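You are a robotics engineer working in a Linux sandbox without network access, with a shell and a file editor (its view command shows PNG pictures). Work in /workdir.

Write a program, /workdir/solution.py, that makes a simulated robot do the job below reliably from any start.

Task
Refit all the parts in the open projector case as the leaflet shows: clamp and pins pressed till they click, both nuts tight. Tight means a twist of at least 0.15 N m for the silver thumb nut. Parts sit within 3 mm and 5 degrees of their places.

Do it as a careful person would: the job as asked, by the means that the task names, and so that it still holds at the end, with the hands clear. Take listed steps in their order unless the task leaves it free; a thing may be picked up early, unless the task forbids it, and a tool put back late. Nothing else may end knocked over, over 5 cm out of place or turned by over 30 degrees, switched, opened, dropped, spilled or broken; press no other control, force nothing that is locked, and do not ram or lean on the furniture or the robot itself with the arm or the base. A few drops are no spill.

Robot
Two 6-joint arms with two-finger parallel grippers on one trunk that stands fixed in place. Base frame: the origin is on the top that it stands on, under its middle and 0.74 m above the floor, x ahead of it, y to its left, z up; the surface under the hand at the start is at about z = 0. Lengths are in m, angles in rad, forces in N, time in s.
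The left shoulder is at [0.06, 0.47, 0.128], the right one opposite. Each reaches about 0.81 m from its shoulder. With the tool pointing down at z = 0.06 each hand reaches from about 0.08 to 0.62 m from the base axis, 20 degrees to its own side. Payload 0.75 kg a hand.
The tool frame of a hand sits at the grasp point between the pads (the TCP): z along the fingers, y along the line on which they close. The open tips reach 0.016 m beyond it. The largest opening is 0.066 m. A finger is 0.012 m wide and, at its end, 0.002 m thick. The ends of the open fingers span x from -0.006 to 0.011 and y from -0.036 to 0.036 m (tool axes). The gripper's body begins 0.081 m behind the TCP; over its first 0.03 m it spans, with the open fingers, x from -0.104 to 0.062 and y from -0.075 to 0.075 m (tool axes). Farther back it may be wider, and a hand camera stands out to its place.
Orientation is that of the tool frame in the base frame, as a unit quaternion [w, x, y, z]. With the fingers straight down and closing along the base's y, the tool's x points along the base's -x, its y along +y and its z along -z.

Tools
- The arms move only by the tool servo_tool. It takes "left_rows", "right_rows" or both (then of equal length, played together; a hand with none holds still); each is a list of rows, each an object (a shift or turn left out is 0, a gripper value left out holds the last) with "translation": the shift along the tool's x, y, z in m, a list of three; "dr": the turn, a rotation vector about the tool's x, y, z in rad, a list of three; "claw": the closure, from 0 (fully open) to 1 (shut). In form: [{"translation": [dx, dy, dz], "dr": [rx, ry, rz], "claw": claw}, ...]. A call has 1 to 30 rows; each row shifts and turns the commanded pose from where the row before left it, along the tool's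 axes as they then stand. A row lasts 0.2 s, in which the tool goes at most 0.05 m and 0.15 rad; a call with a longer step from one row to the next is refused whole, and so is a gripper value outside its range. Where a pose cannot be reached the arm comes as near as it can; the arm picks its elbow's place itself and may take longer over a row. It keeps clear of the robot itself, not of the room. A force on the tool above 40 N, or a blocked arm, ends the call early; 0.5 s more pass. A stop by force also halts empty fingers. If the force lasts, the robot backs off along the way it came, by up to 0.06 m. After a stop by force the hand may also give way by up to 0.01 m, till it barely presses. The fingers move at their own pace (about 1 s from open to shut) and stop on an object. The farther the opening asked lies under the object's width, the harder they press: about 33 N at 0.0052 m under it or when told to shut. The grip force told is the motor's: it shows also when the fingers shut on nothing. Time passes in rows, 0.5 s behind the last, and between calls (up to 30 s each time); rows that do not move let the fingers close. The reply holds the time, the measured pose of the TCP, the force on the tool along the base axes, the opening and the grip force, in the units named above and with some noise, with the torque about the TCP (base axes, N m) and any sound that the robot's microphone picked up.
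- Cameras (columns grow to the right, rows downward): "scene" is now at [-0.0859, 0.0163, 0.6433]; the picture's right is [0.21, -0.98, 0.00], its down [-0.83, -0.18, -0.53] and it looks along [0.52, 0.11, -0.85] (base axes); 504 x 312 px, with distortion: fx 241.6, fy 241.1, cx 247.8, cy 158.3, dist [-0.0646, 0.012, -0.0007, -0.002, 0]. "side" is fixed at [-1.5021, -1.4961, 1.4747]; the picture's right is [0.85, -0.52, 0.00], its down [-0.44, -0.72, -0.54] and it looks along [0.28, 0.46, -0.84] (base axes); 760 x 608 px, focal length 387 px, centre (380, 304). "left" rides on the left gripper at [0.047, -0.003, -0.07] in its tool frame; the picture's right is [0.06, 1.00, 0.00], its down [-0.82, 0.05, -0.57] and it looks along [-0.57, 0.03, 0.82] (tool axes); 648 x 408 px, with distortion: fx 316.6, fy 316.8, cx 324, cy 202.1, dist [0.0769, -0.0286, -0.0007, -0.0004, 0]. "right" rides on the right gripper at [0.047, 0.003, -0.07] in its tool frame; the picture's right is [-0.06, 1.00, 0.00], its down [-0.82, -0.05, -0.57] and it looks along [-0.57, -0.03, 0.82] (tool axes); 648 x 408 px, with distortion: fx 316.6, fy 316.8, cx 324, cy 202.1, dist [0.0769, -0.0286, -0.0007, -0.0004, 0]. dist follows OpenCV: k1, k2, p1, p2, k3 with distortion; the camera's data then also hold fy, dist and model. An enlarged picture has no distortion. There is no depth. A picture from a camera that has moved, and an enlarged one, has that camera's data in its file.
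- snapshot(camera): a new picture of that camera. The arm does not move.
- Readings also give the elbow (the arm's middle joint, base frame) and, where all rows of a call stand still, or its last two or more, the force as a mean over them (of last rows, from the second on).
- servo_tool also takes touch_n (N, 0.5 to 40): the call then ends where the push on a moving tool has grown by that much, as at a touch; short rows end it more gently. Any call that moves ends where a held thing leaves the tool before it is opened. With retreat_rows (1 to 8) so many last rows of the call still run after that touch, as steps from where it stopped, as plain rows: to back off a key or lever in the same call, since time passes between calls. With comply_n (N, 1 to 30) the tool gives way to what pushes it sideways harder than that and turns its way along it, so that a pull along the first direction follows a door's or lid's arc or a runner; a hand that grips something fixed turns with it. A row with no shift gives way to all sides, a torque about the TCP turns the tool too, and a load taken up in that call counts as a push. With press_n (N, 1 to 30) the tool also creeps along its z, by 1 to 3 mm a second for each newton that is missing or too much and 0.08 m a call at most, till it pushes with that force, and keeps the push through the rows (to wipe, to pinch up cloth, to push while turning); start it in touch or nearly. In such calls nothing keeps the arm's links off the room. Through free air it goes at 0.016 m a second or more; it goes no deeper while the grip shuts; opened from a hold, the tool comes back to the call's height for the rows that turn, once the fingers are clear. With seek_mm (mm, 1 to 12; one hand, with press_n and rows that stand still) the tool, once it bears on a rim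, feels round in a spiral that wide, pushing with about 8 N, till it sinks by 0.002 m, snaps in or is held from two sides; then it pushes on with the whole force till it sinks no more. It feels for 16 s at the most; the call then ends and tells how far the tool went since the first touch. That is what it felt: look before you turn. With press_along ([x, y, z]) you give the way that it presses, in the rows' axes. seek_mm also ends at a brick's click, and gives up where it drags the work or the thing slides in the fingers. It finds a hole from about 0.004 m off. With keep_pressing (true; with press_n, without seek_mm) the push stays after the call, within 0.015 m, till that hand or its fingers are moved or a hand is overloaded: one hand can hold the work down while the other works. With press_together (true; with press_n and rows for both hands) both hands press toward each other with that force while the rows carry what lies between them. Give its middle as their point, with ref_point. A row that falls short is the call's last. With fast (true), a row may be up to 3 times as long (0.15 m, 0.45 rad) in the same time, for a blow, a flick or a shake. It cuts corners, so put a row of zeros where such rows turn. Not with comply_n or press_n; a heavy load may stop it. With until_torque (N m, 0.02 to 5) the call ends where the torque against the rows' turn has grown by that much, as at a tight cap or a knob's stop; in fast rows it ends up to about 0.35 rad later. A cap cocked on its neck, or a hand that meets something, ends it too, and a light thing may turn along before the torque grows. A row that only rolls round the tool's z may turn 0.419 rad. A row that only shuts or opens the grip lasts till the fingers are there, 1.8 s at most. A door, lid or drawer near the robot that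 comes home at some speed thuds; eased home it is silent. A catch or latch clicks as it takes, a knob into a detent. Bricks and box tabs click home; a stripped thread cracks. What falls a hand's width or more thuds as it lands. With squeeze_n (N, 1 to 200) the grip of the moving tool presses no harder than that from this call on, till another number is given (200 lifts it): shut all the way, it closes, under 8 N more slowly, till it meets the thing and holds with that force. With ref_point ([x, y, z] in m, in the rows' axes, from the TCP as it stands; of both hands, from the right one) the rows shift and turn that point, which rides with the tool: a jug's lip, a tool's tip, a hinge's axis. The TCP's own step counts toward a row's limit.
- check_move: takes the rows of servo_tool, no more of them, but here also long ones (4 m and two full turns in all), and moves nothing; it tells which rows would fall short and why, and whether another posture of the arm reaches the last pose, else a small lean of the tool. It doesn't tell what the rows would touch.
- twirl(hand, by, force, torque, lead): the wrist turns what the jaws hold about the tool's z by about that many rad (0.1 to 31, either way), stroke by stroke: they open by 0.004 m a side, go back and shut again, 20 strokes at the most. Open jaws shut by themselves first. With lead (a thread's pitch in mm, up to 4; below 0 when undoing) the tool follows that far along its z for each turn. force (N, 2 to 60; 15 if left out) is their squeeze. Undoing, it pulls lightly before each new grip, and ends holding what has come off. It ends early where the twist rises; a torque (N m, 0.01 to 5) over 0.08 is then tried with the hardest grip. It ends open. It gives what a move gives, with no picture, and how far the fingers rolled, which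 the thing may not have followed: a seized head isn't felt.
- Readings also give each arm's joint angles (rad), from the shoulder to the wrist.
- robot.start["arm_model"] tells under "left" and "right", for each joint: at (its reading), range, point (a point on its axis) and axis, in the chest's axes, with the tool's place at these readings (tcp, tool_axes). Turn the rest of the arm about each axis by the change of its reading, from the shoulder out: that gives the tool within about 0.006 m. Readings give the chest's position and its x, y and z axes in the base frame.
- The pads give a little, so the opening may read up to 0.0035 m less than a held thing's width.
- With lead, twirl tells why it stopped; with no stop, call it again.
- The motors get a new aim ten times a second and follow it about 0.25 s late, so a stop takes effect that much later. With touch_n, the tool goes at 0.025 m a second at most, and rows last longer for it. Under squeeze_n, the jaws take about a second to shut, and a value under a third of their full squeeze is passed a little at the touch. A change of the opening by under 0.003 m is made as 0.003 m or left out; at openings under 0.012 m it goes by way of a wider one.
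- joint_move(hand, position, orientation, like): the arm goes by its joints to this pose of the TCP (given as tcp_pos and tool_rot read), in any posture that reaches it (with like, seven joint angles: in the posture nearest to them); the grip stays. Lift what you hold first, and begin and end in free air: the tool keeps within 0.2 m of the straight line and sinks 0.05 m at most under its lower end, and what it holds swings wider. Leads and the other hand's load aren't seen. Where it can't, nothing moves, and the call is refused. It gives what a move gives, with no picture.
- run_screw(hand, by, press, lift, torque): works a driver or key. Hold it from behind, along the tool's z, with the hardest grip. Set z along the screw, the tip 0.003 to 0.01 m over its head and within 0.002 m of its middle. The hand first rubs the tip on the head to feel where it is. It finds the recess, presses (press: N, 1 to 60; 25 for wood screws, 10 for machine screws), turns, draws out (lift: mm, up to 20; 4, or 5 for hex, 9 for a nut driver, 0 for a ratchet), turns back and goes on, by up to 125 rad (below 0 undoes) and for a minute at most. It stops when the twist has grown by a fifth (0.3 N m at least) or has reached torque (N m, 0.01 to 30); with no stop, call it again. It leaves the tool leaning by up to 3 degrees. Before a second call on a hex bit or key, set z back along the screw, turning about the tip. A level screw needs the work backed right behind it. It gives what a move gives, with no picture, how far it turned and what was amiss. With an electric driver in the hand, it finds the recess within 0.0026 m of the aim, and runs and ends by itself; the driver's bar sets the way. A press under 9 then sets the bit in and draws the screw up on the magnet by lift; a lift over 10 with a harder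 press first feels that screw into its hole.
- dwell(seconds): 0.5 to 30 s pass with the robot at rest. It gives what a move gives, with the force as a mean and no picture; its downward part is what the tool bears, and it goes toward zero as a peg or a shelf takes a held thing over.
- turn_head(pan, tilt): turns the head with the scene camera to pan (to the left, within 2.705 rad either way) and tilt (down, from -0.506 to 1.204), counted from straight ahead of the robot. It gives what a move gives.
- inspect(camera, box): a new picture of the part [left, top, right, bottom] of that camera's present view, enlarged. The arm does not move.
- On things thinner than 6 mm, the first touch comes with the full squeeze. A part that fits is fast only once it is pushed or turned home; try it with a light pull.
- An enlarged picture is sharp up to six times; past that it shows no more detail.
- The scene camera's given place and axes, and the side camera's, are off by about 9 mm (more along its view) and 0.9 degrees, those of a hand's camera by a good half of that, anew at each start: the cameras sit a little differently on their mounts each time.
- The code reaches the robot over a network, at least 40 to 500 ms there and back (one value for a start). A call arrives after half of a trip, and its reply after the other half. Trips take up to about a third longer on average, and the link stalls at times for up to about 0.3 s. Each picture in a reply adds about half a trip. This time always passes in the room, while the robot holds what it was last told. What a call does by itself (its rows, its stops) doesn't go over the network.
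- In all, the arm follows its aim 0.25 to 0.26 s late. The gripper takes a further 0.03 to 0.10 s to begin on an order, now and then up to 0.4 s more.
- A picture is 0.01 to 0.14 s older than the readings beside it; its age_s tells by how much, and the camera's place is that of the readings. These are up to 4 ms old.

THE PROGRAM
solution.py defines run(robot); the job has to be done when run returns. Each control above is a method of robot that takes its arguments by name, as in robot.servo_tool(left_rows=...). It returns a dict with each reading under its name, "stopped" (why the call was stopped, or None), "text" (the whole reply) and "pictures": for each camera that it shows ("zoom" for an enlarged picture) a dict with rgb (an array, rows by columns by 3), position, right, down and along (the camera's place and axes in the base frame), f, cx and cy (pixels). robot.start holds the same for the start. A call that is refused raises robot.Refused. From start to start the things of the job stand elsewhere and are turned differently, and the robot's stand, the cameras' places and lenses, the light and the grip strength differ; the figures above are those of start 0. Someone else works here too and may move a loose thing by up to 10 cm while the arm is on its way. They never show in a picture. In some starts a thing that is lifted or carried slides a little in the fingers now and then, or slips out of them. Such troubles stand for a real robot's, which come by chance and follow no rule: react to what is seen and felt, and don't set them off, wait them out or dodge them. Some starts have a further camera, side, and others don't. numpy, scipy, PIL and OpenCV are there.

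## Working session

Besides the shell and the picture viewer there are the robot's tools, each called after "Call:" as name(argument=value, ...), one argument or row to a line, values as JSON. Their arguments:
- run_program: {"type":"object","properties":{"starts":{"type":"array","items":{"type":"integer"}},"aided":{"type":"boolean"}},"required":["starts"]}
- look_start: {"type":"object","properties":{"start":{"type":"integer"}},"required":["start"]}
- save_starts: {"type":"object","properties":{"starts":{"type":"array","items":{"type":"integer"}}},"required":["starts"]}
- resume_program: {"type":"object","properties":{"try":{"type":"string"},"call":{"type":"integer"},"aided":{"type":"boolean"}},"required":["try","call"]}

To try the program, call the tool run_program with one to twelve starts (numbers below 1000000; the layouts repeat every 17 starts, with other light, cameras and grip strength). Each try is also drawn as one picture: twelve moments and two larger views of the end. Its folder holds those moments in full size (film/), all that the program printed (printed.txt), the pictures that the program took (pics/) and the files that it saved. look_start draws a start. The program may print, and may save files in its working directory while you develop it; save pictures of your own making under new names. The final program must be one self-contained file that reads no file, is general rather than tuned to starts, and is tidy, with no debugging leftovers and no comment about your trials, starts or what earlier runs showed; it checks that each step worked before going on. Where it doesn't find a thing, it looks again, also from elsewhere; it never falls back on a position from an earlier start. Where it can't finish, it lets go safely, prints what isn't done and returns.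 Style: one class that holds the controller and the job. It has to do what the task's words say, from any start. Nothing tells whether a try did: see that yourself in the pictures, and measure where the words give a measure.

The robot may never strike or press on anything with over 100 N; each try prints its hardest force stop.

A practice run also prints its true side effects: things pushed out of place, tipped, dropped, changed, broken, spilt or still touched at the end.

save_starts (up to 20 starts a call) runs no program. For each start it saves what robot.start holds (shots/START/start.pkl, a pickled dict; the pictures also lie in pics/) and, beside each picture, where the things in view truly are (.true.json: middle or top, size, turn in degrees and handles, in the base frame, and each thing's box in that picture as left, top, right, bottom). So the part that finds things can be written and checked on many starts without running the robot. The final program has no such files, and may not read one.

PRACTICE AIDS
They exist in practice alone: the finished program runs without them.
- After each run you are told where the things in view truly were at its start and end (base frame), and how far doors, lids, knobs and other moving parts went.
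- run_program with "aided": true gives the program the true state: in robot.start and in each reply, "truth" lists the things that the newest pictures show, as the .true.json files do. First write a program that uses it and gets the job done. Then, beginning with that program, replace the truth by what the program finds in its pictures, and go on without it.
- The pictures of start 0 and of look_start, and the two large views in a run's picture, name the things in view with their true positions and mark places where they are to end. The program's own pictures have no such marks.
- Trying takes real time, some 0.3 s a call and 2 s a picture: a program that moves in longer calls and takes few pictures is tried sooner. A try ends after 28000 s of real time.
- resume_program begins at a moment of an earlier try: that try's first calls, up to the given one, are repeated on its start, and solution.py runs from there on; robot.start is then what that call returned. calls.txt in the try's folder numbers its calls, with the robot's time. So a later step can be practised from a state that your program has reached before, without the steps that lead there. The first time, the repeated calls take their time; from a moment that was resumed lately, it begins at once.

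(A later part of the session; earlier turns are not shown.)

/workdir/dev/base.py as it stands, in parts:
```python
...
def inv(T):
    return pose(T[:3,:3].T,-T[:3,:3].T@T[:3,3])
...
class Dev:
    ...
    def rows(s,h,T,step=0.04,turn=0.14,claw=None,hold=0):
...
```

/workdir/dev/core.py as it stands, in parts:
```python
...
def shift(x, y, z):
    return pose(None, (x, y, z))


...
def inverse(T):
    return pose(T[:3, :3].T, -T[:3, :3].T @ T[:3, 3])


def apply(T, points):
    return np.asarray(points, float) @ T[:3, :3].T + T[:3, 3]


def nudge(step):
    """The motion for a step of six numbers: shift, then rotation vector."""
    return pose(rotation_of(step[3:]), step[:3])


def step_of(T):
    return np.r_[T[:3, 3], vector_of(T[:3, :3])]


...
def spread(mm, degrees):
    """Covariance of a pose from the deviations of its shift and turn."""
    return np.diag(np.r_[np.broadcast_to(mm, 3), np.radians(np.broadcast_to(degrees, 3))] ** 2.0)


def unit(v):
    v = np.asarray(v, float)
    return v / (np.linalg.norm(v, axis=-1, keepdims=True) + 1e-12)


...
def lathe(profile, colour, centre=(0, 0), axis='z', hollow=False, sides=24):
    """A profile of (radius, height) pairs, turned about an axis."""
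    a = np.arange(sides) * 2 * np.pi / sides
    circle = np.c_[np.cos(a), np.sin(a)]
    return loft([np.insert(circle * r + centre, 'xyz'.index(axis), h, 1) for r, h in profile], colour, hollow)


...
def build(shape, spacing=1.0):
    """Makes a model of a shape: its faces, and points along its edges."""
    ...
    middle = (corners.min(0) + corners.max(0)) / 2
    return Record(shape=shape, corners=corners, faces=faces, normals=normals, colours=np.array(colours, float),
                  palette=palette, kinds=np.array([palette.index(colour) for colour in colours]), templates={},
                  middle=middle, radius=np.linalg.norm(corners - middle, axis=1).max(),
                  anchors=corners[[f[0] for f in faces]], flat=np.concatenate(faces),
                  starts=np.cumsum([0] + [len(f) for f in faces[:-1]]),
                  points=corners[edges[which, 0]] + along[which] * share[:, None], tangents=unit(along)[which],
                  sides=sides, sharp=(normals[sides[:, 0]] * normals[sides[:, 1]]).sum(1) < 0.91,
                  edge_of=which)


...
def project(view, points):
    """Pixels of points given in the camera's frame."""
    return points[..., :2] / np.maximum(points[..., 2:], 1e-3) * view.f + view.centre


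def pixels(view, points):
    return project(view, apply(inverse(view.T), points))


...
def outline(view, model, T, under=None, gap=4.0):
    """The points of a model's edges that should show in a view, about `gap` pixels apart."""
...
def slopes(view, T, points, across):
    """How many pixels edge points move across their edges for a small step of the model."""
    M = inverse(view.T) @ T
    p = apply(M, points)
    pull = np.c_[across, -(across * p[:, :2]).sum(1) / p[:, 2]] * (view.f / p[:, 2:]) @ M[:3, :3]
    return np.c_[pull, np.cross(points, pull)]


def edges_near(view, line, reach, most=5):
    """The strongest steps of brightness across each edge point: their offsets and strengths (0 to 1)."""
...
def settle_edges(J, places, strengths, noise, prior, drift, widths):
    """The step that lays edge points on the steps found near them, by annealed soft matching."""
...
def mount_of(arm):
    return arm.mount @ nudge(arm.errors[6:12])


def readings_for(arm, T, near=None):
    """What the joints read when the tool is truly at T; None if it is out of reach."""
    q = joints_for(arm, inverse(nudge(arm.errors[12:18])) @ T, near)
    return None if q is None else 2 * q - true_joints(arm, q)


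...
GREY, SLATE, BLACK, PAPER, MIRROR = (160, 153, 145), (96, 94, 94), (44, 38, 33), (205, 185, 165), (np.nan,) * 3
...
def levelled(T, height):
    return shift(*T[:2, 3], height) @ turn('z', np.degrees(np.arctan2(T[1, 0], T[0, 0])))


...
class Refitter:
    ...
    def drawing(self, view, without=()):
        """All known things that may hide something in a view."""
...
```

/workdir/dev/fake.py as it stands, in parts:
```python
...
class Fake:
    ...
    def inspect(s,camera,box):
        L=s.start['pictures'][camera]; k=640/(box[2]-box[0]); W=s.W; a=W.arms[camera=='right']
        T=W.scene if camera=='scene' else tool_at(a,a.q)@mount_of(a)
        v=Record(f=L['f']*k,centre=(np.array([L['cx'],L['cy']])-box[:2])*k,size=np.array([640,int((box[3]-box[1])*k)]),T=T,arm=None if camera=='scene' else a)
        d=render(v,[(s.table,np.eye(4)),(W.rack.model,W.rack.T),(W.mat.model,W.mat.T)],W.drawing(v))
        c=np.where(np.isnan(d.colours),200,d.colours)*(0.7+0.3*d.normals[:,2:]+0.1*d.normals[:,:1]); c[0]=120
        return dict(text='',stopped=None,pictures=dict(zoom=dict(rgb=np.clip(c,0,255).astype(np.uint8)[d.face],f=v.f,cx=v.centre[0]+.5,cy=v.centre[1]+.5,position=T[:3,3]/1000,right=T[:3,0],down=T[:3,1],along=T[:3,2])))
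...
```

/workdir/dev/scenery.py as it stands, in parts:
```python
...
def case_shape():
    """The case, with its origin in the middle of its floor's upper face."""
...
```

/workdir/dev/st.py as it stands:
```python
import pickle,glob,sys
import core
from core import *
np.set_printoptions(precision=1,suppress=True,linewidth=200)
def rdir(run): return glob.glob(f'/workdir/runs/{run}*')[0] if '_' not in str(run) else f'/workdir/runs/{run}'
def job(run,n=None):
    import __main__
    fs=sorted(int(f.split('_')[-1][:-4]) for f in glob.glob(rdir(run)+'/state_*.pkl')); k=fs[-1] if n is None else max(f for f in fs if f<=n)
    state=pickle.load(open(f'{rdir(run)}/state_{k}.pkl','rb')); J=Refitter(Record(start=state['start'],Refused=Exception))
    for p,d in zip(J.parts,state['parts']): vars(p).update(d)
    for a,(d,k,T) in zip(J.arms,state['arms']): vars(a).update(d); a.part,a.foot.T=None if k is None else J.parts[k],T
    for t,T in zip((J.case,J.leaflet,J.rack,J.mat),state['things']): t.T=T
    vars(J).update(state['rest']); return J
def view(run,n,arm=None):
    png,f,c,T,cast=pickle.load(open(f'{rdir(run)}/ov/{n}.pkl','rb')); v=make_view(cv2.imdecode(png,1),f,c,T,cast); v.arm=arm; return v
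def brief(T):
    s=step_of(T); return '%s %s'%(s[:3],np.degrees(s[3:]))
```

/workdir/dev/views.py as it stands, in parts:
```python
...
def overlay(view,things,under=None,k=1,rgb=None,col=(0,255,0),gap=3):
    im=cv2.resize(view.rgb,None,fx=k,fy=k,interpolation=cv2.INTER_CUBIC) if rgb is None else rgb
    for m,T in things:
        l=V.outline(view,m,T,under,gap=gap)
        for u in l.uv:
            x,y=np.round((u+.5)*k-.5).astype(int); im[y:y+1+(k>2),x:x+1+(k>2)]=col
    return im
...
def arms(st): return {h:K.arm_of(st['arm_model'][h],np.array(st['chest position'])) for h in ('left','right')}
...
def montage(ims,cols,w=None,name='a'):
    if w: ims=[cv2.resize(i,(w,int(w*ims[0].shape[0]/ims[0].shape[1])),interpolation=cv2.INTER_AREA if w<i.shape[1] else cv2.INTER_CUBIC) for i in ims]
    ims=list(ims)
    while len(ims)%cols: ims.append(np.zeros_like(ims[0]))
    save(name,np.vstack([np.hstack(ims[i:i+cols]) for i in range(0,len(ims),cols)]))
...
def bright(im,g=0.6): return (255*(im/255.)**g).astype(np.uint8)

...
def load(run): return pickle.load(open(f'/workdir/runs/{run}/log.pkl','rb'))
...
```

View /workdir/v/a.png

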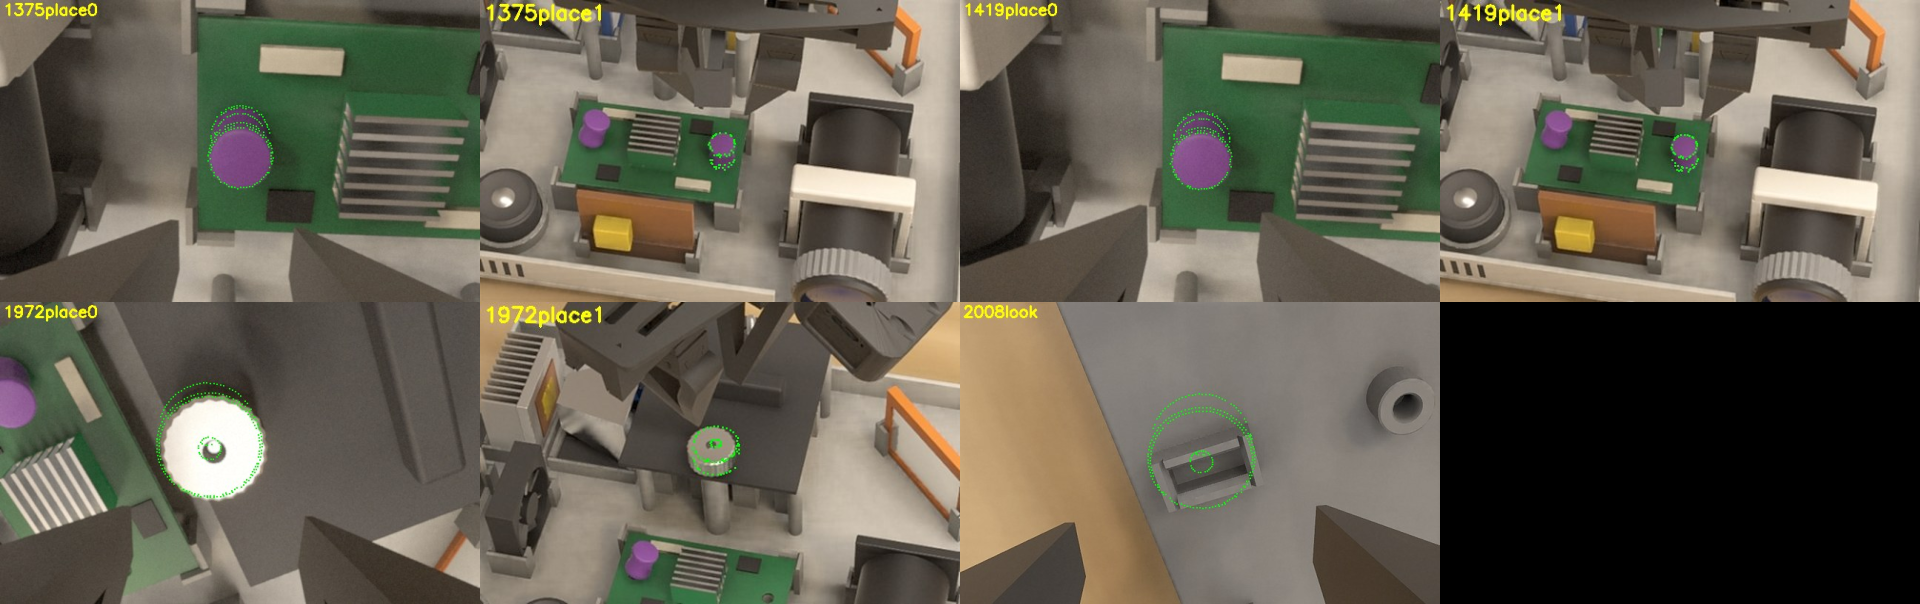

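```bash
cd /workdir/dev; export OMP_NUM_THREADS=1; ls ../runs/015_start0/ov | awk -F'[a-z.]' '$1>=1885 && $1<=1972' | grep jpg | tr '\n' ' '; awk '$1>=1945 && $1<=1964' ../runs/015_start0/trace.txt | cut -c1-110 | grep -v 'miss\|case' | tail -9; python - <<'EOF'
from st import *
from views import overlay,montage,bright
J=job('015',1925); ims=[]
def crop(v,c,w,things):
    uv=pixels(v,[c])[0]; r=int(w*v.f/apply(inverse(v.T),c)[2]); k=300/r
    im=overlay(v,things,k=k,rgb=cv2.resize(bright(v.rgb,.8),None,fx=k,fy=k,interpolation=cv2.INTER_CUBIC),gap=3)
    im=np.pad(im,((300,300),(300,300),(0,0))); x,y=(uv*k).astype(int); return im[y:y+600,x:x+600]
stud=build([x for x in case_shape()[-4:]]); c=apply(J.case.T,(-9,8,66)); nut=J.parts[18].kind.model
for n in (1925,1929,1937): ims.append(crop(view('015',n),c,36,[(stud,J.case.T)]))
montage(ims,3)
EOF
```

```text
1888look.jpg 1892look.jpg 1899load0.jpg 1899load1.jpg 1903load0.jpg 1903load1.jpg 1909look.jpg 1914look.jpg 1916look.jpg 1924load0.jpg 1924load1.jpg 1927case.jpg 1929load0.jpg 1929load1.jpg 1935case.jpg 1937load0.jpg 1937load1.jpg 1945case.jpg 1947load0.jpg 1947load1.jpg 1955case.jpg 1957load0.jpg 1957load1.jpg 1970case.jpg 1972place0.jpg 1972place1.jpg 1954 2491   . servo l 4 [348.6 142.2  91.7] F [ 1.  -0.2 -4.3] gap 23.0 g 32.8
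1957 2491 load 0.35 [-0.4 -0.   0. ] [-0.3  0.   0. ]
1958 2494   . servo l 3 [347.3 143.9  86.3] F [-1.4  1.4 12.1] gap 23.0 g 33.2
1959 2495   . servo l 2 [346.9 143.8  82.8] F [ 3.  -3.8 -1.9] gap 23.0 g 32.8
1960 2496   . servo l 2 [346.9 143.8  83.1] F [ 1.5 -3.3 -1.8] gap 23.0 g 32.7
1961 2497   . servo l 2 [347.2 143.4  80.1] F [-10.2  11.1   2.9] gap 23.0 g 33.6
1962 2498   . servo l 3 [347.3 143.3  83.2] F [-3.5  4.1 -7.1] gap 23.0 g 33.0
1963 2500   . servo l 4 [347.6 143.   79.9] F [-5.9  5.1 13.5] gap 23.0 g 32.8
1964 2570   . twirl l {'by': 25, 'force': 20, 'torque': 0.25, 'lead': 0.8} [341.7 148.4  83.7] F [ 1.4 -2.1 -0
```

View /workdir/v/a.png

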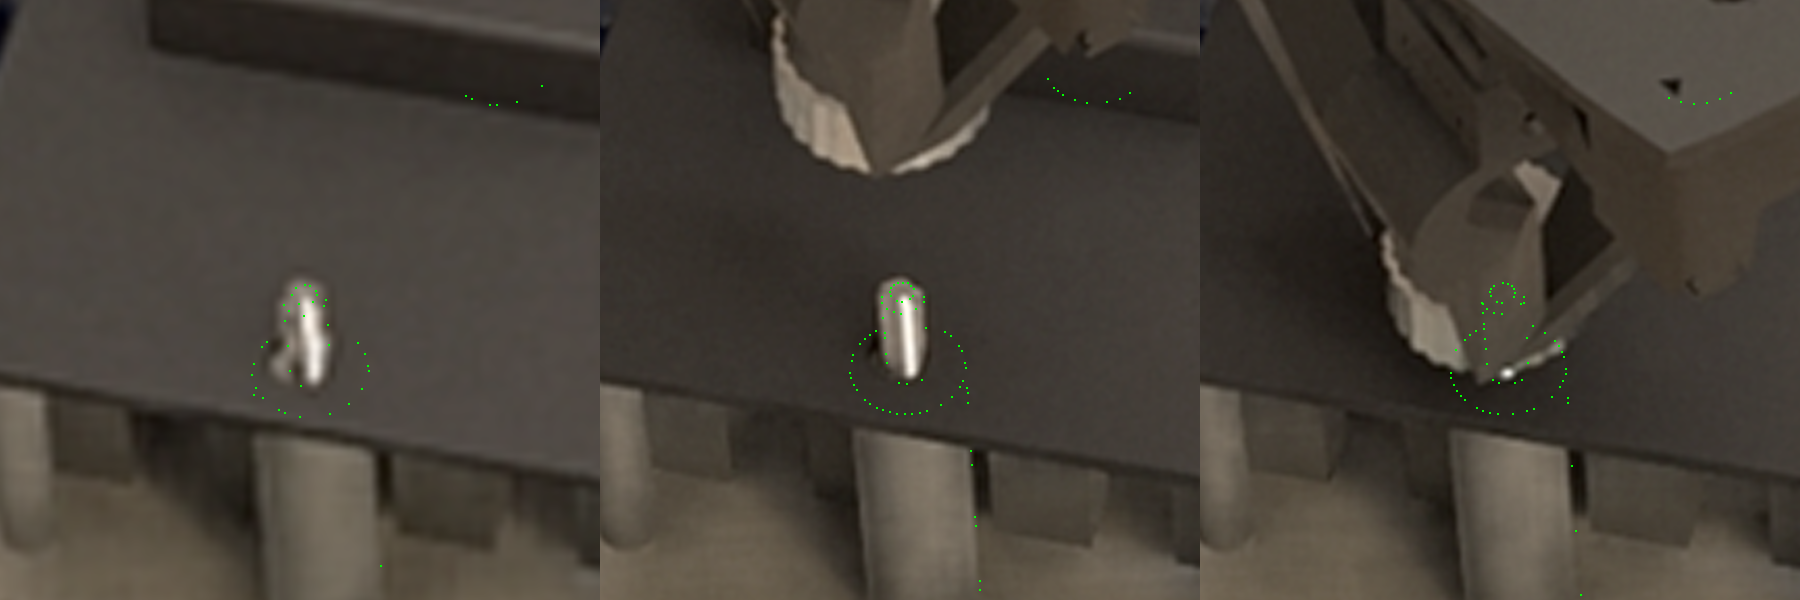

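```bash
cd /workdir/dev; export OMP_NUM_THREADS=1; python - <<'EOF'
from st import *
from views import overlay,montage,bright
import os
J=job('014',586); out=[]
for run in ('013','014','015'):
  for f in os.listdir(rdir(run)+'/ov'):
    if f.endswith('pkl') and int(f[:-4])<1880:
        png,fo,c,T,cast=pickle.load(open(f'{rdir(run)}/ov/{f}','rb'))
        for p in J.parts[18:]:
            m=apply(p.T,p.kind.model.middle); q=apply(inverse(T),m); uv=q[:2]/q[2]*fo+c
            if q[2]>0 and 30<uv[0]<600 and 30<uv[1]<380 and fo/q[2]>0.9: out.append((np.degrees(np.arcsin(unit(T[:3,3]-m)[2])),fo/q[2],run,int(f[:-4]),p))
out.sort(key=lambda o:o[0]-6*min(o[1],4)); ims=[]
for el,s,run,n,p in out[:8]:
    v=view(run,n); c=apply(p.T,p.kind.model.middle); uv=pixels(v,[c])[0]; up=pixels(v,[c+(0,0,5)])[0]-uv
    M=cv2.getRotationMatrix2D(tuple(uv),np.degrees(np.arctan2(up[0],-up[1])),7/s); M[:,2]+=(200,150)-uv
    ims.append(cv2.warpAffine(bright(v.rgb,.8),M,(400,300),flags=cv2.INTER_CUBIC)); print(run,n,round(el),round(s,1),end='; ')
montage(ims,4)
EOF
```

```text
015 1351 19 2.3; 015 1343 21 2.2; 015 1340 21 2.0; 015 752 26 2.1; 015 744 28 2.0; 015 742 28 1.9; 014 412 33 1.8; 014 425 32 1.6; 
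```

View /workdir/v/a.png

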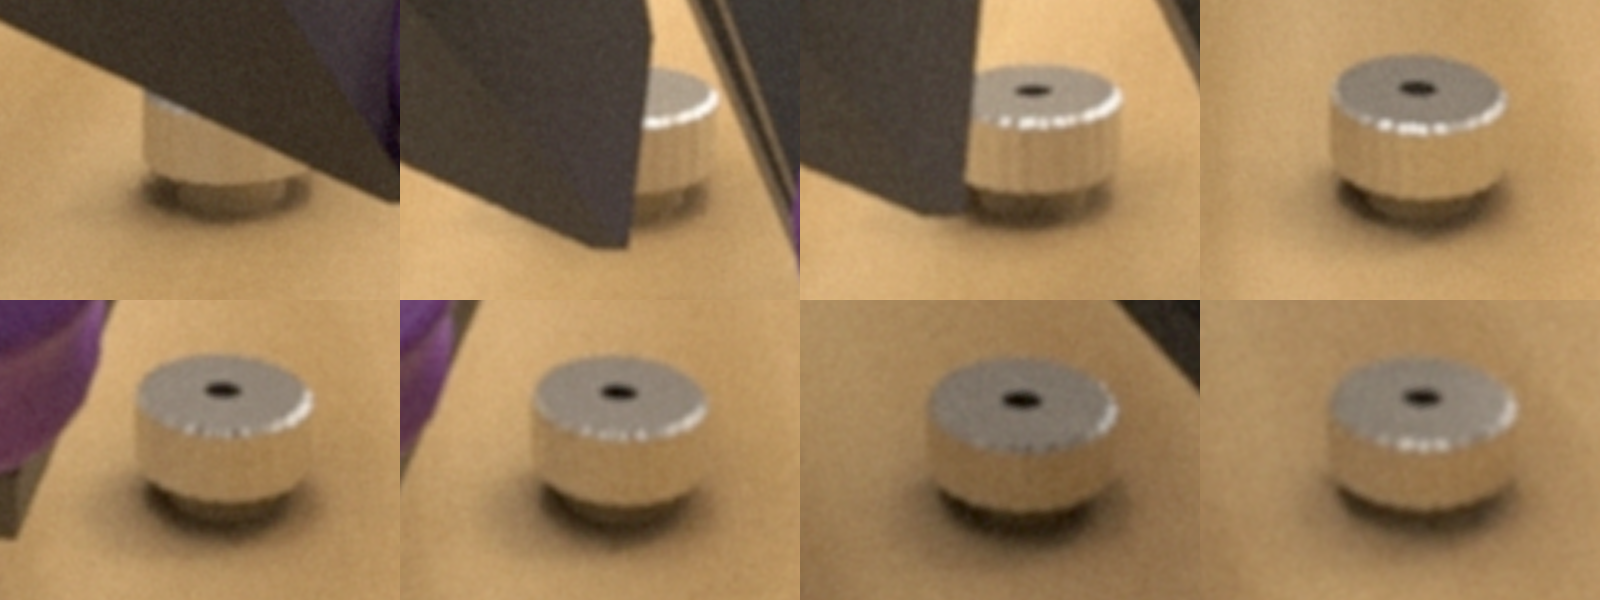

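```bash
cd /workdir/dev; export OMP_NUM_THREADS=1; cat > pf2.py <<'EOF'
from st import *
from views import overlay,montage,bright
import core,inspect
src=inspect.getsource(core.build).replace("edge_of=which)","edge_of=which, ends=edges[which,:2], share=share)"); exec(src,vars(core))
def shape_fit(make,th,sig,items,reaches=(10,6,5,4,4,3)):
    """items: [views, unders, T, covariance]; every view has its own doubt"""
    th=np.array(th,float); th0=th.copy(); n=len(th); nv=sum(len(i[0]) for i in items); N=n+6*len(items)+2*nv
    T0=[i[2] for i in items]; off=np.zeros(2*nv)
    for reach in reaches:
        m=core.build(make(th),.5); D=[(np.concatenate([c for c,_,_ in make(th+1e-3*e)])-m.corners)/1e-3 for e in np.eye(n)]
        prior=np.zeros((N,N)); prior[:n,:n]=np.diag(np.array(sig,float)**-2); drift=np.r_[th-th0,np.zeros(6*len(items)),off]; rows=[]; j=0
        for k,(vs,us,T,C) in enumerate(items):
            s=slice(n+6*k,n+6*k+6); prior[s,s]=np.linalg.inv(C); drift[s]=step_of(inverse(T0[k])@T)
            for v,u in zip(vs,us):
                o=n+6*len(items)+2*j; prior[o,o]=prior[o+1,o+1]=v.doubt**-2; l=outline(v,m,T,u)
                if len(l.uv):
                    S=slopes(v,T,l.points,l.across); sc=v.f/apply(inverse(v.T)@T,l.points)[:,2]; J=np.zeros((len(S),N)); J[:,s]=S; J[:,o:o+2]=l.across*sc[:,None]
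                    e,sh=m.ends[l.index],m.share[l.index][:,None]
                    for a in range(n): J[:,a]=(S[:,:3]*(D[a][e[:,0]]*(1-sh)+D[a][e[:,1]]*sh)).sum(1)
                    l.uv=l.uv+sc[:,None]*off[2*j:2*j+2]; rows.append((J,*edges_near(v,l,reach),3*(.15*sc)**2))
                j+=1
        J,pl,st,no=map(np.concatenate,zip(*rows)); step,I=settle_edges(J,pl,st,no,prior,drift,np.geomspace(reach/2.2,.8,12))
        th=th+step[:n]; off=off+step[n+6*len(items):]
        for k,i in enumerate(items): i[2]=i[2]@nudge(step[n+6*k:n+6*k+6])
    print(np.round(th,2).tolist(),np.round(np.sqrt(np.diag(np.linalg.inv(I))[:n]),2).tolist()); return th,core.build(make(th),.5)
def crop(v,c,w,things,under=None,r2=200):
    uv=pixels(v,[c])[0]; k=r2/(w*v.f/apply(inverse(v.T),c)[2])
    im=overlay(v,things,under,k=k,rgb=cv2.resize(bright(v.rgb,.7),None,fx=k,fy=k,interpolation=cv2.INTER_CUBIC),gap=3)
    im=np.pad(im,((r2,r2),(r2,r2),(0,0))); x,y=np.clip(uv*k,0,np.array(im.shape[1::-1])-2*r2).astype(int); return im[y:y+2*r2,x:x+2*r2]
def hv(J,run,n,k,part,doubt=.001):
    a=J.arms[k]; v=view(run,n,a); v.doubt=doubt; q=readings_for(a,v.T@inverse(mount_of(a)))
    if q is not None: a.q=q
    return v,J.drawing(v,[part])
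EOF
cat > t34.py <<'EOF'
from pf2 import *
J=job('015',1885); p=J.parts[18]; print(apply(p.T,(0,0,0)),apply(J.parts[19].T,(0,0,0)))
def nut(t):
    R,r,h,H,b=t; return lathe([(2.55,0),(r,0),(r,h),(R,h),(R,H),(b,H+1e-3),(2.55,H)][:5]+[(b,H)],MIRROR,hollow=True,sides=32)
J.arms[1].gap=39; items=[]
for q in J.parts[18:]:
  T=levelled(q.T,0); vs=[];us=[]
  for run,n,k in [('015',n,0) for n in (752,744,742)]+[('014',412,0),('014',425,0),('015',1888,1),('015',1892,1),('015',1885,None)]:
    v=view(run,n); c=apply(inverse(v.T),T[:3,3]); uv=project(v,c)
    if k is None or not(20<uv[0]<620 and 20<uv[1]<390): continue
    v,u=hv(J,run,n,k,q,.001 if n>1800 else 2.5); vs.append(v); us.append(u)
  if vs:
    print(len(vs)); items.append([vs,us,shift(*(T[:3,3]-J.scene[:3,3])*(1,1,0)*-5/640)@T,spread((4,4,.4),.3)])
th,m=shape_fit(nut,(12,8,5.5,16,2.5),(1,2,2,2,.5),items,(24,16,10,6,5,4,4,3))
ims=[crop(v,apply(i[2],(0,0,8)),20,[(m,i[2])],u) for i in items for v,u in zip(*i[:2])]
print([brief(i[2]) for i in items]); montage(ims[:8],4)
EOF
python t34.py
```

```text
[ 159.4242 -252.8076    0.0054] [ 413.6369 -291.1525   -0.0012]
7
[12.23, 10.48, 5.85, 15.65, 2.3] [0.04, 0.22, 0.27, 0.25, 0.08]
['[ 158.2085 -251.0545   -0.144 ] [-0.3887 -0.0545  0.5536]']
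```

View /workdir/v/a.png

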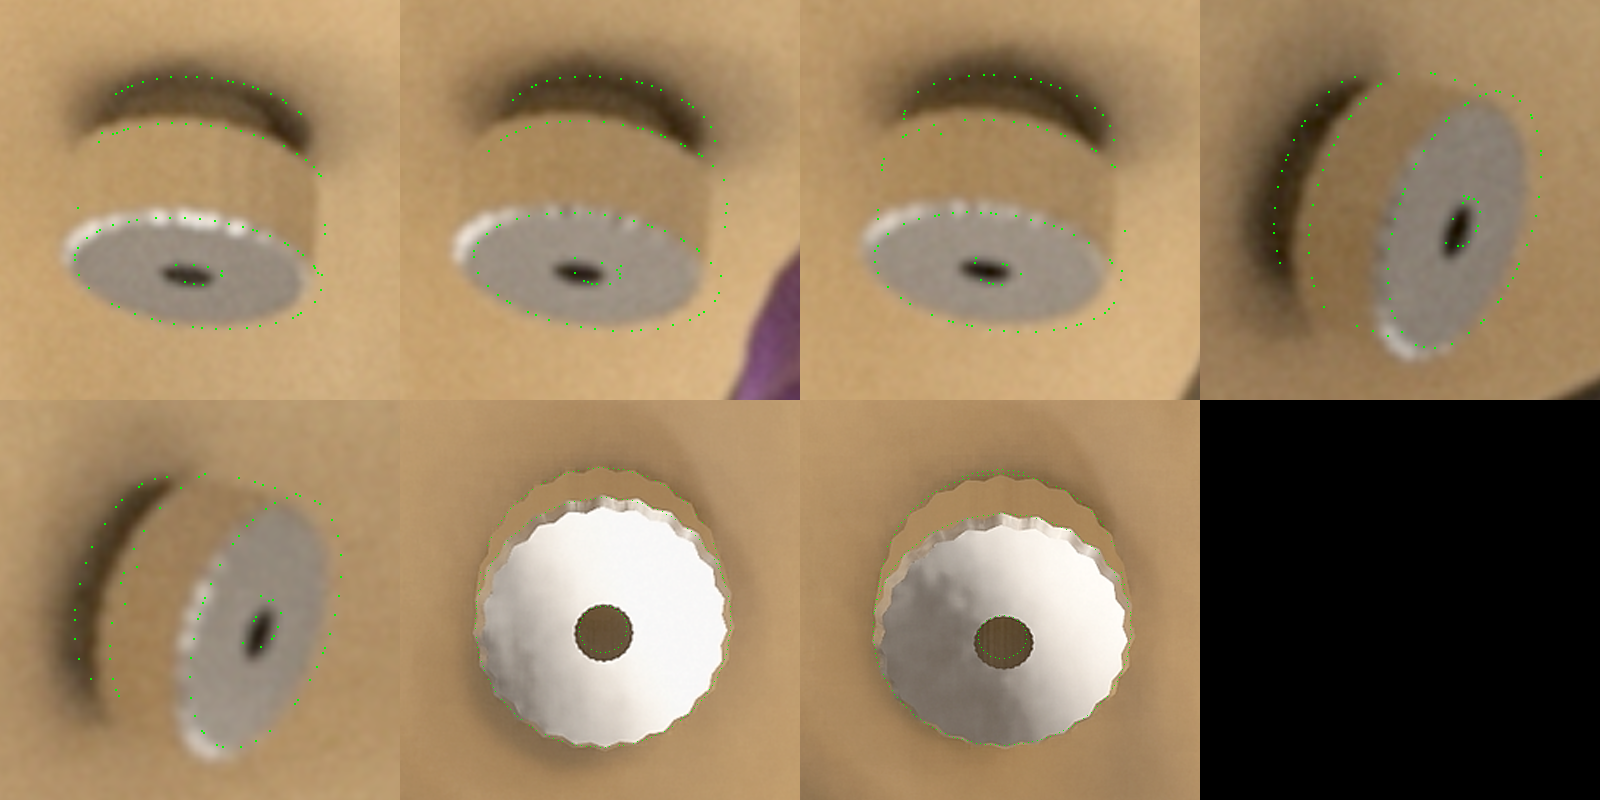

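```bash
cd /workdir/dev; ls; wc -l geom.py vision.py kin.py scenery.py parts.py detect.py job1.py job2.py job3.py job4.py; cat make.py res.sh sum.sh
```

```text
__pycache__
base.py
bundle.py
cal.py
casefit.pkl
casemodel.py
core.py
detect.py
dev2.py
e1.txt
ed.py
er.txt
fake.py
geom.py
job1.py
job2.py
job3.py
job4.py
kin.py
make.py
mo.py
parts.py
pf.py
pf2.py
pm.py
res.sh
scenecam.pkl
scenery.py
st.py
sum.sh
t1.py
t10.py
t11.py
t12.py
t13.py
t14.py
t15.py
t16.py
t17.py
t18.py
t19.py
t2.py
t20.py
t21.py
t22.py
t23.py
t24.py
t25.py
t26.py
t27.py
t28.py
t29.py
t3.py
t30.py
t31.py
t32.py
t33.py
t34.py
t4.py
t5.py
t6.py
t7.py
t8.py
t9.py
trace.txt
views.py
vision.py
vision_old.py
   156 geom.py
   358 vision.py
   121 kin.py
   203 scenery.py
   128 parts.py
   110 detect.py
   302 job1.py
   275 job2.py
   159 job3.py
   348 job4.py
  2160 total
import re,sys
HEAD='''"""Refits the parts of an open projector case with two arms, going by the cameras alone."""
import heapq
import itertools
from functools import partial
from types import SimpleNamespace as Record

import cv2
import numpy as np
from scipy.spatial import ConvexHull, cKDTree
from scipy.spatial.transform import Rotation
'''
def source():
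    out=HEAD
    for f in 'geom vision kin scenery parts detect job1 job2 job3 job4'.split():
        s=re.sub(r'^(from \S+ import .*|import \S+)\n','',open(f'/workdir/dev/{f}.py').read(),flags=re.M).strip('\n')
        out+=('\n' if s.startswith('    ') else '\n\n')+s+'\n'
    return out
if __name__=='__main__':
    s=source(); open('/workdir/dev/core.py','w').write(s)
    if len(sys.argv)>1: open('/workdir/solution.py','w').write(s if sys.argv[1]=='final' else s+'\n\n'+open('/workdir/dev/trace.txt').read()+open(f'/workdir/dev/{sys.argv[1]}.txt').read())
    print(len(s.splitlines()),'lines')
#!/bin/bash
# res.sh RUN_DIR CALL : solution.py resumes from that state
cd /workdir/dev; sed "s#^RESUME = .*#RESUME = '/workdir/runs/$1/state_$2.pkl'#" ${3:-e1}.txt > er.txt; ls /workdir/runs/$1/state_$2.pkl && python make.py er
#!/bin/bash
# short account of a run: one line a part
for d in /workdir/runs/$1*; do echo "== $(basename $d)"; python - $d/trace.txt <<'PY'
import sys,re
line=''; odd=False
for l in open(sys.argv[1]):
    w=l.split()
    if len(w)<3: continue
    if w[2]=='PLAN':
        m=re.search(r"\('(\w+)', '(\w)",l); line+=' %s:%s'%(w[0],dict(pick_up='p',put_down='d',hand_over='h',fit_in='f',push_in='u').get(m[1],m[1])+m[2].upper() if m else 'NONE')
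    elif w[2]=='PLACED':
        m=re.search(r'PLACED (.*) (True|False) \[(.*)\]',l); sc,off,tilt=map(float,m[3].split(',')); ok=m[2]=='True'
        if odd or not ok or off>1.2 or tilt>2.5 or sc<.45 or len(sys.argv)>2: print(line,'->',m[1],'' if ok else 'NOT IN',m[3])
        line=''; odd=False
    elif w[2] in('TROUBLE','LOOK','LOOKED','CASE','REFUSED','NOTE') or 'Error' in l or 'Trouble:' in l: line+=' ['+' '.join(w[:1]+w[2:])[:110]+']'; odd=True
print(line,'| end',l.split()[:2])
PY
done
```

```bash
cd /workdir/dev; cat parts.py
```

```text
from scenery import *


# ---------------------------------------------------------------- solids, for keeping things apart

def solid_of(shape):
    """The convex hulls of a shape's pieces, as (low corner, high corner, planes)."""
    hulls = [ConvexHull(corners) for corners, _, _ in shape]
    return [(hull.min_bound, hull.max_bound, np.unique(hull.equations.round(5), axis=0)) for hull in hulls]


def distance(solid, points, most):
    """How far points, given in a solid's frame, stay out of it; `most` at the most."""
    for low, high, planes in solid:
        near = points[((points > low - most) & (points < high + most)).all(1)]
        if len(near):
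            most = min(most, (near @ planes[:, :3].T + planes[:, 3]).max(1).min())
    return most


def thinned(points, spacing):
    return points[np.unique(np.floor(points / spacing) @ (1e8, 1e4, 1), return_index=True)[1]]


def cloud_of(model, spacing):
    """Points all over a model's surface."""
    points = [model.corners, model.points[model.sharp]]
    for face, normal in zip(model.faces, model.normals):
        corners = model.corners[face]
        if normal.any():
            along = unit(corners[1] - corners[0])
            axes = np.array([along, np.cross(normal, along)])
            flat = ((corners - corners[0]) @ axes.T).astype(np.float32)
            grid = itertools.product(*(np.arange(a + spacing / 2, b, spacing) for a, b in zip(flat.min(0), flat.max(0))))
            points += [[corners[0] + p @ axes] for p in grid if cv2.pointPolygonTest(flat, p, False) > 0]
    points = np.concatenate(points)
    return np.r_[thinned(points, spacing / 2), thinned(model.corners, spacing / 4)]


# ---------------------------------------------------------------- what there is to know of each part

X, Y, Z = np.eye(3)
SIDES = (-Z, X, -X, Y, -Y, Z)


class Thing(Record):
    """A record that is equal only to itself."""
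    __eq__, __ne__, __hash__ = object.__eq__, object.__ne__, object.__hash__


def lying(model, down):
    """The pose in which a model rests on the table with about this direction down."""
    planes = ConvexHull(model.corners).equations
    plane = planes[(planes[:, :3] @ unit(down)).argmax()]
    axis = np.cross(plane[:3], -Z)
    axis = unit(axis) if np.linalg.norm(axis) > 1e-6 else X
    return pose(rotation_of(axis * np.arccos(np.clip(-plane[2], -1, 1))), (0, 0, -plane[3]))


def symmetries_of(middle, **folds):
    """The turns about its middle that leave a part looking the same."""
    turns = [[turn(axis, 360 * k / fold) for k in range(fold)] for axis, fold in folds.items()]
    return [shift(*middle) @ np.linalg.multi_dot([np.eye(4), np.eye(4), *each]) @ shift(*-middle)
            for each in itertools.product(*turns)]


def kind_of(shape, cue, downs, grips, entry, **folds):
    """A kind of part. `cue` is its most telling colour; `downs` are the directions that may point down as it lies,
    the usual one first; `entry` is how deep it goes into its guides. A grip is (middle, closing direction, width,
    how far the fingertips pass the middle, drawback)."""
    model = build(shape, 0.7)
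    return Thing(model=model, cue=model.palette[cue], rests=[lying(model, down) for down in downs], grips=grips,
                  entry=entry, symmetries=symmetries_of(model.middle, **folds), cloud=cloud_of(model, 3.0),
                  solid=solid_of(shape), grain=min(2.5, model.radius / 12),
                  round=folds.get('z', 1) > 4, grasps=None, fixing=None)


def flat_grips(width, length, height, depth=5):
    """Grips for a plate: by its faces along the top, and across its edges for when it has fallen over."""
    grips = [((0, y, height - 6), X, width, depth, abs(y) / 30) for y in (0, -16, 16)]
    past = width / 2 - 1
    return grips + [((0, y, height / 2), Z, height, past, 1) for y in (-14, 14)] + [((0, 0, 16), Y, length, past, 2)]


def catalogue():
    """The parts in the leaflet's order, each (name, kind, place in the case)."""
    def plate(*colours):
        return kind_of(plate_shape(*colours), 0, (-Z, X, Y), flat_grips(6, 58, 52), 22, z=2, x=2)

    funnel = kind_of(funnel_shape(), 1, (-Z, X, (-1, 0, -0.1), (0, 1, 0.2), (0, -1, 0.2), (-0.2, 0, 1)),
                     [((0, 0, 32), X, 44, 5, 0), ((18, 0, 34), Y, 51, 5, 2), ((0, 0, 4), Y, 52, 2, 3)], 10)
    lamp = kind_of(lamp_shape(), 0, SIDES, [((0, 0, 34), Y, 52, 5, 0), ((0, 0, 16), Y, 52, 5, 1),
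                                            ((0, 0, 44), X, 29, 2, 1), ((0, 0, 25), Z, 50, 5, 2)], 12)
    barrel = kind_of(barrel_shape(), 0, (-Z, X, -X, Z, Y, -Y), [((0, y, 29), axis, 46, 7, abs(y + 42) / 20 + cost)
                     for y in (-42, -25, -62) for axis, cost in ((X, 0), (Z, 1))], 18)
    mirror = kind_of(mirror_shape(), 0, (-Z, X, -X, Y), flat_grips(6, 72, 52)[:-1], 22, x=2)
    clamp = kind_of(clamp_shape(), 0, (Y, -Z, Z, X), [((x, 0, 57), Y, 16, 3, abs(x) / 15) for x in (0, -16, 16)]
                    + [((27.5, 0, z), X, 5, 4, 0) for z in (14, 32)] + [((27.5, 0, 16), Y, 16, 4, 1)]
                    + [((x, 0, 56.6), Z, 9, 4, 0.5) for x in (0, 14)], 12, z=2)
    fan = kind_of(fan_shape(), 0, (-Z, X), [((0, 0, 34), Y, 50, 5, 0), ((0, 16, 43), X, 15, 4, 0.5),
                                            ((0, 0, 14), Y, 50, 5, 1)], 18, z=2, x=4)
    sieve = kind_of(filter_shape(), 0, (-Z, X, Y), flat_grips(8, 52, 50), 20, z=2, x=2)
    power = kind_of(power_shape(), 0, ((-1, 0, -0.2), (1, 0, -0.3), -Z, (-1, -0.5, 0.3), (1, 0.5, 0.2)),
                    [((0, y, 46), X, 4, 5, abs(y) / 30) for y in (0, -17, 17)]
                    + [((0, y, 26), Z, 52, 3, 0.5) for y in (0, -17, 17)]
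                    + [((0, 0, z), Y, 58, 3, 1) for z in (12, 24)] + [((0, 0, 9), X, 8, 4, 1)], 16)
    speaker = kind_of(speaker_shape(), 0, (-Z, Z, X), [((0, 0, 15.5), X, 36, 4, 0), ((0, 0, 6), X, 36, 3, 1),
                                                       ((0, 0, 12), Z, 23, 5, 2)], 9, z=24)
    board = kind_of(board_shape(), 0, (-Z, (0, 0.8, 0.7), (0.4, 0, 1), Z),
                    [((0, 0, 11), Y, 24, 4, 0), ((0, 0, 11), X, 24, 4, 0.3), ((30, 0, 1), Y, 52, 3, 3),
                     ((39, 14, 1), Z, 2, 4, 3)], 7, z=2)
    pin = kind_of(pin_shape(), 0, (X, Z), [((0, 0, 8), X, 13.4, 4, 0), ((0, 0, -8.5), X, 4.4, 4.5, 0.5)], 10, z=24)
    cover = kind_of(cover_shape(), 0, (-Z, (0, 0.3, 1)), [((x, 0, 11), Y, 10, 5, abs(x) / 15) for x in (0, -18, 18)]
                    + [((x, 48, 1.2), Z, 2.5, 5, 3) for x in (-25, 25)], 15, z=2)
    nut = kind_of(nut_shape(), 0, (-Z, X), [((0, 0, 6), X, 24, 3.5, 0), ((0, 0, 5.4), Z, 11, 5, 2)], 6, z=24, x=2)
    clamp.fixing, pin.fixing, nut.fixing = 'click', 'click', 'thread'
    parts = [('funnel', funnel, -87, 55, 0, 0), ('lamp block', lamp, -133, 55, 0, 0),
             ('blue lens', plate((44, 72, 130)), -45, 55, 0, 0), ('red glass', plate((160, 40, 29)), -21, 55, 0, 0),
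             ('green panel', plate((48, 110, 52), (38, 36, 30)), 3, 55, 0, 0),
             ('yellow lens', plate((185, 138, 22)), 27, 55, 0, 0), ('lens barrel', barrel, 100, -22, 0, 0),
             ('mirror', mirror, 100, 55, 0, 45), ('clamp', clamp, 100, -75, 0, 0), ('fan', fan, -112, -18, 0, 0),
             ('filter', sieve, -145, -18, 0, 0), ('power board', power, -5, -94, 0, 90),
             ('first speaker', speaker, -131, -85, 0, 0), ('second speaker', speaker, -78, -85, 0, 0),
             ('main board', board, -5, -46, 19.8, 0), ('first pin', pin, -41, -46, 21.6, 0),
             ('second pin', pin, 31, -46, 21.6, 0), ('cover', cover, -9, 55, 53, 0),
             ('first nut', nut, -9, 8, 55.5, 0), ('second nut', nut, -9, 102, 55.5, 0)]
    return [Thing(name=name, kind=kind, place=shift(x, y, z) @ turn('z', yaw), T=None, done=False, quality=0)
            for name, kind, x, y, z, yaw in parts]
```

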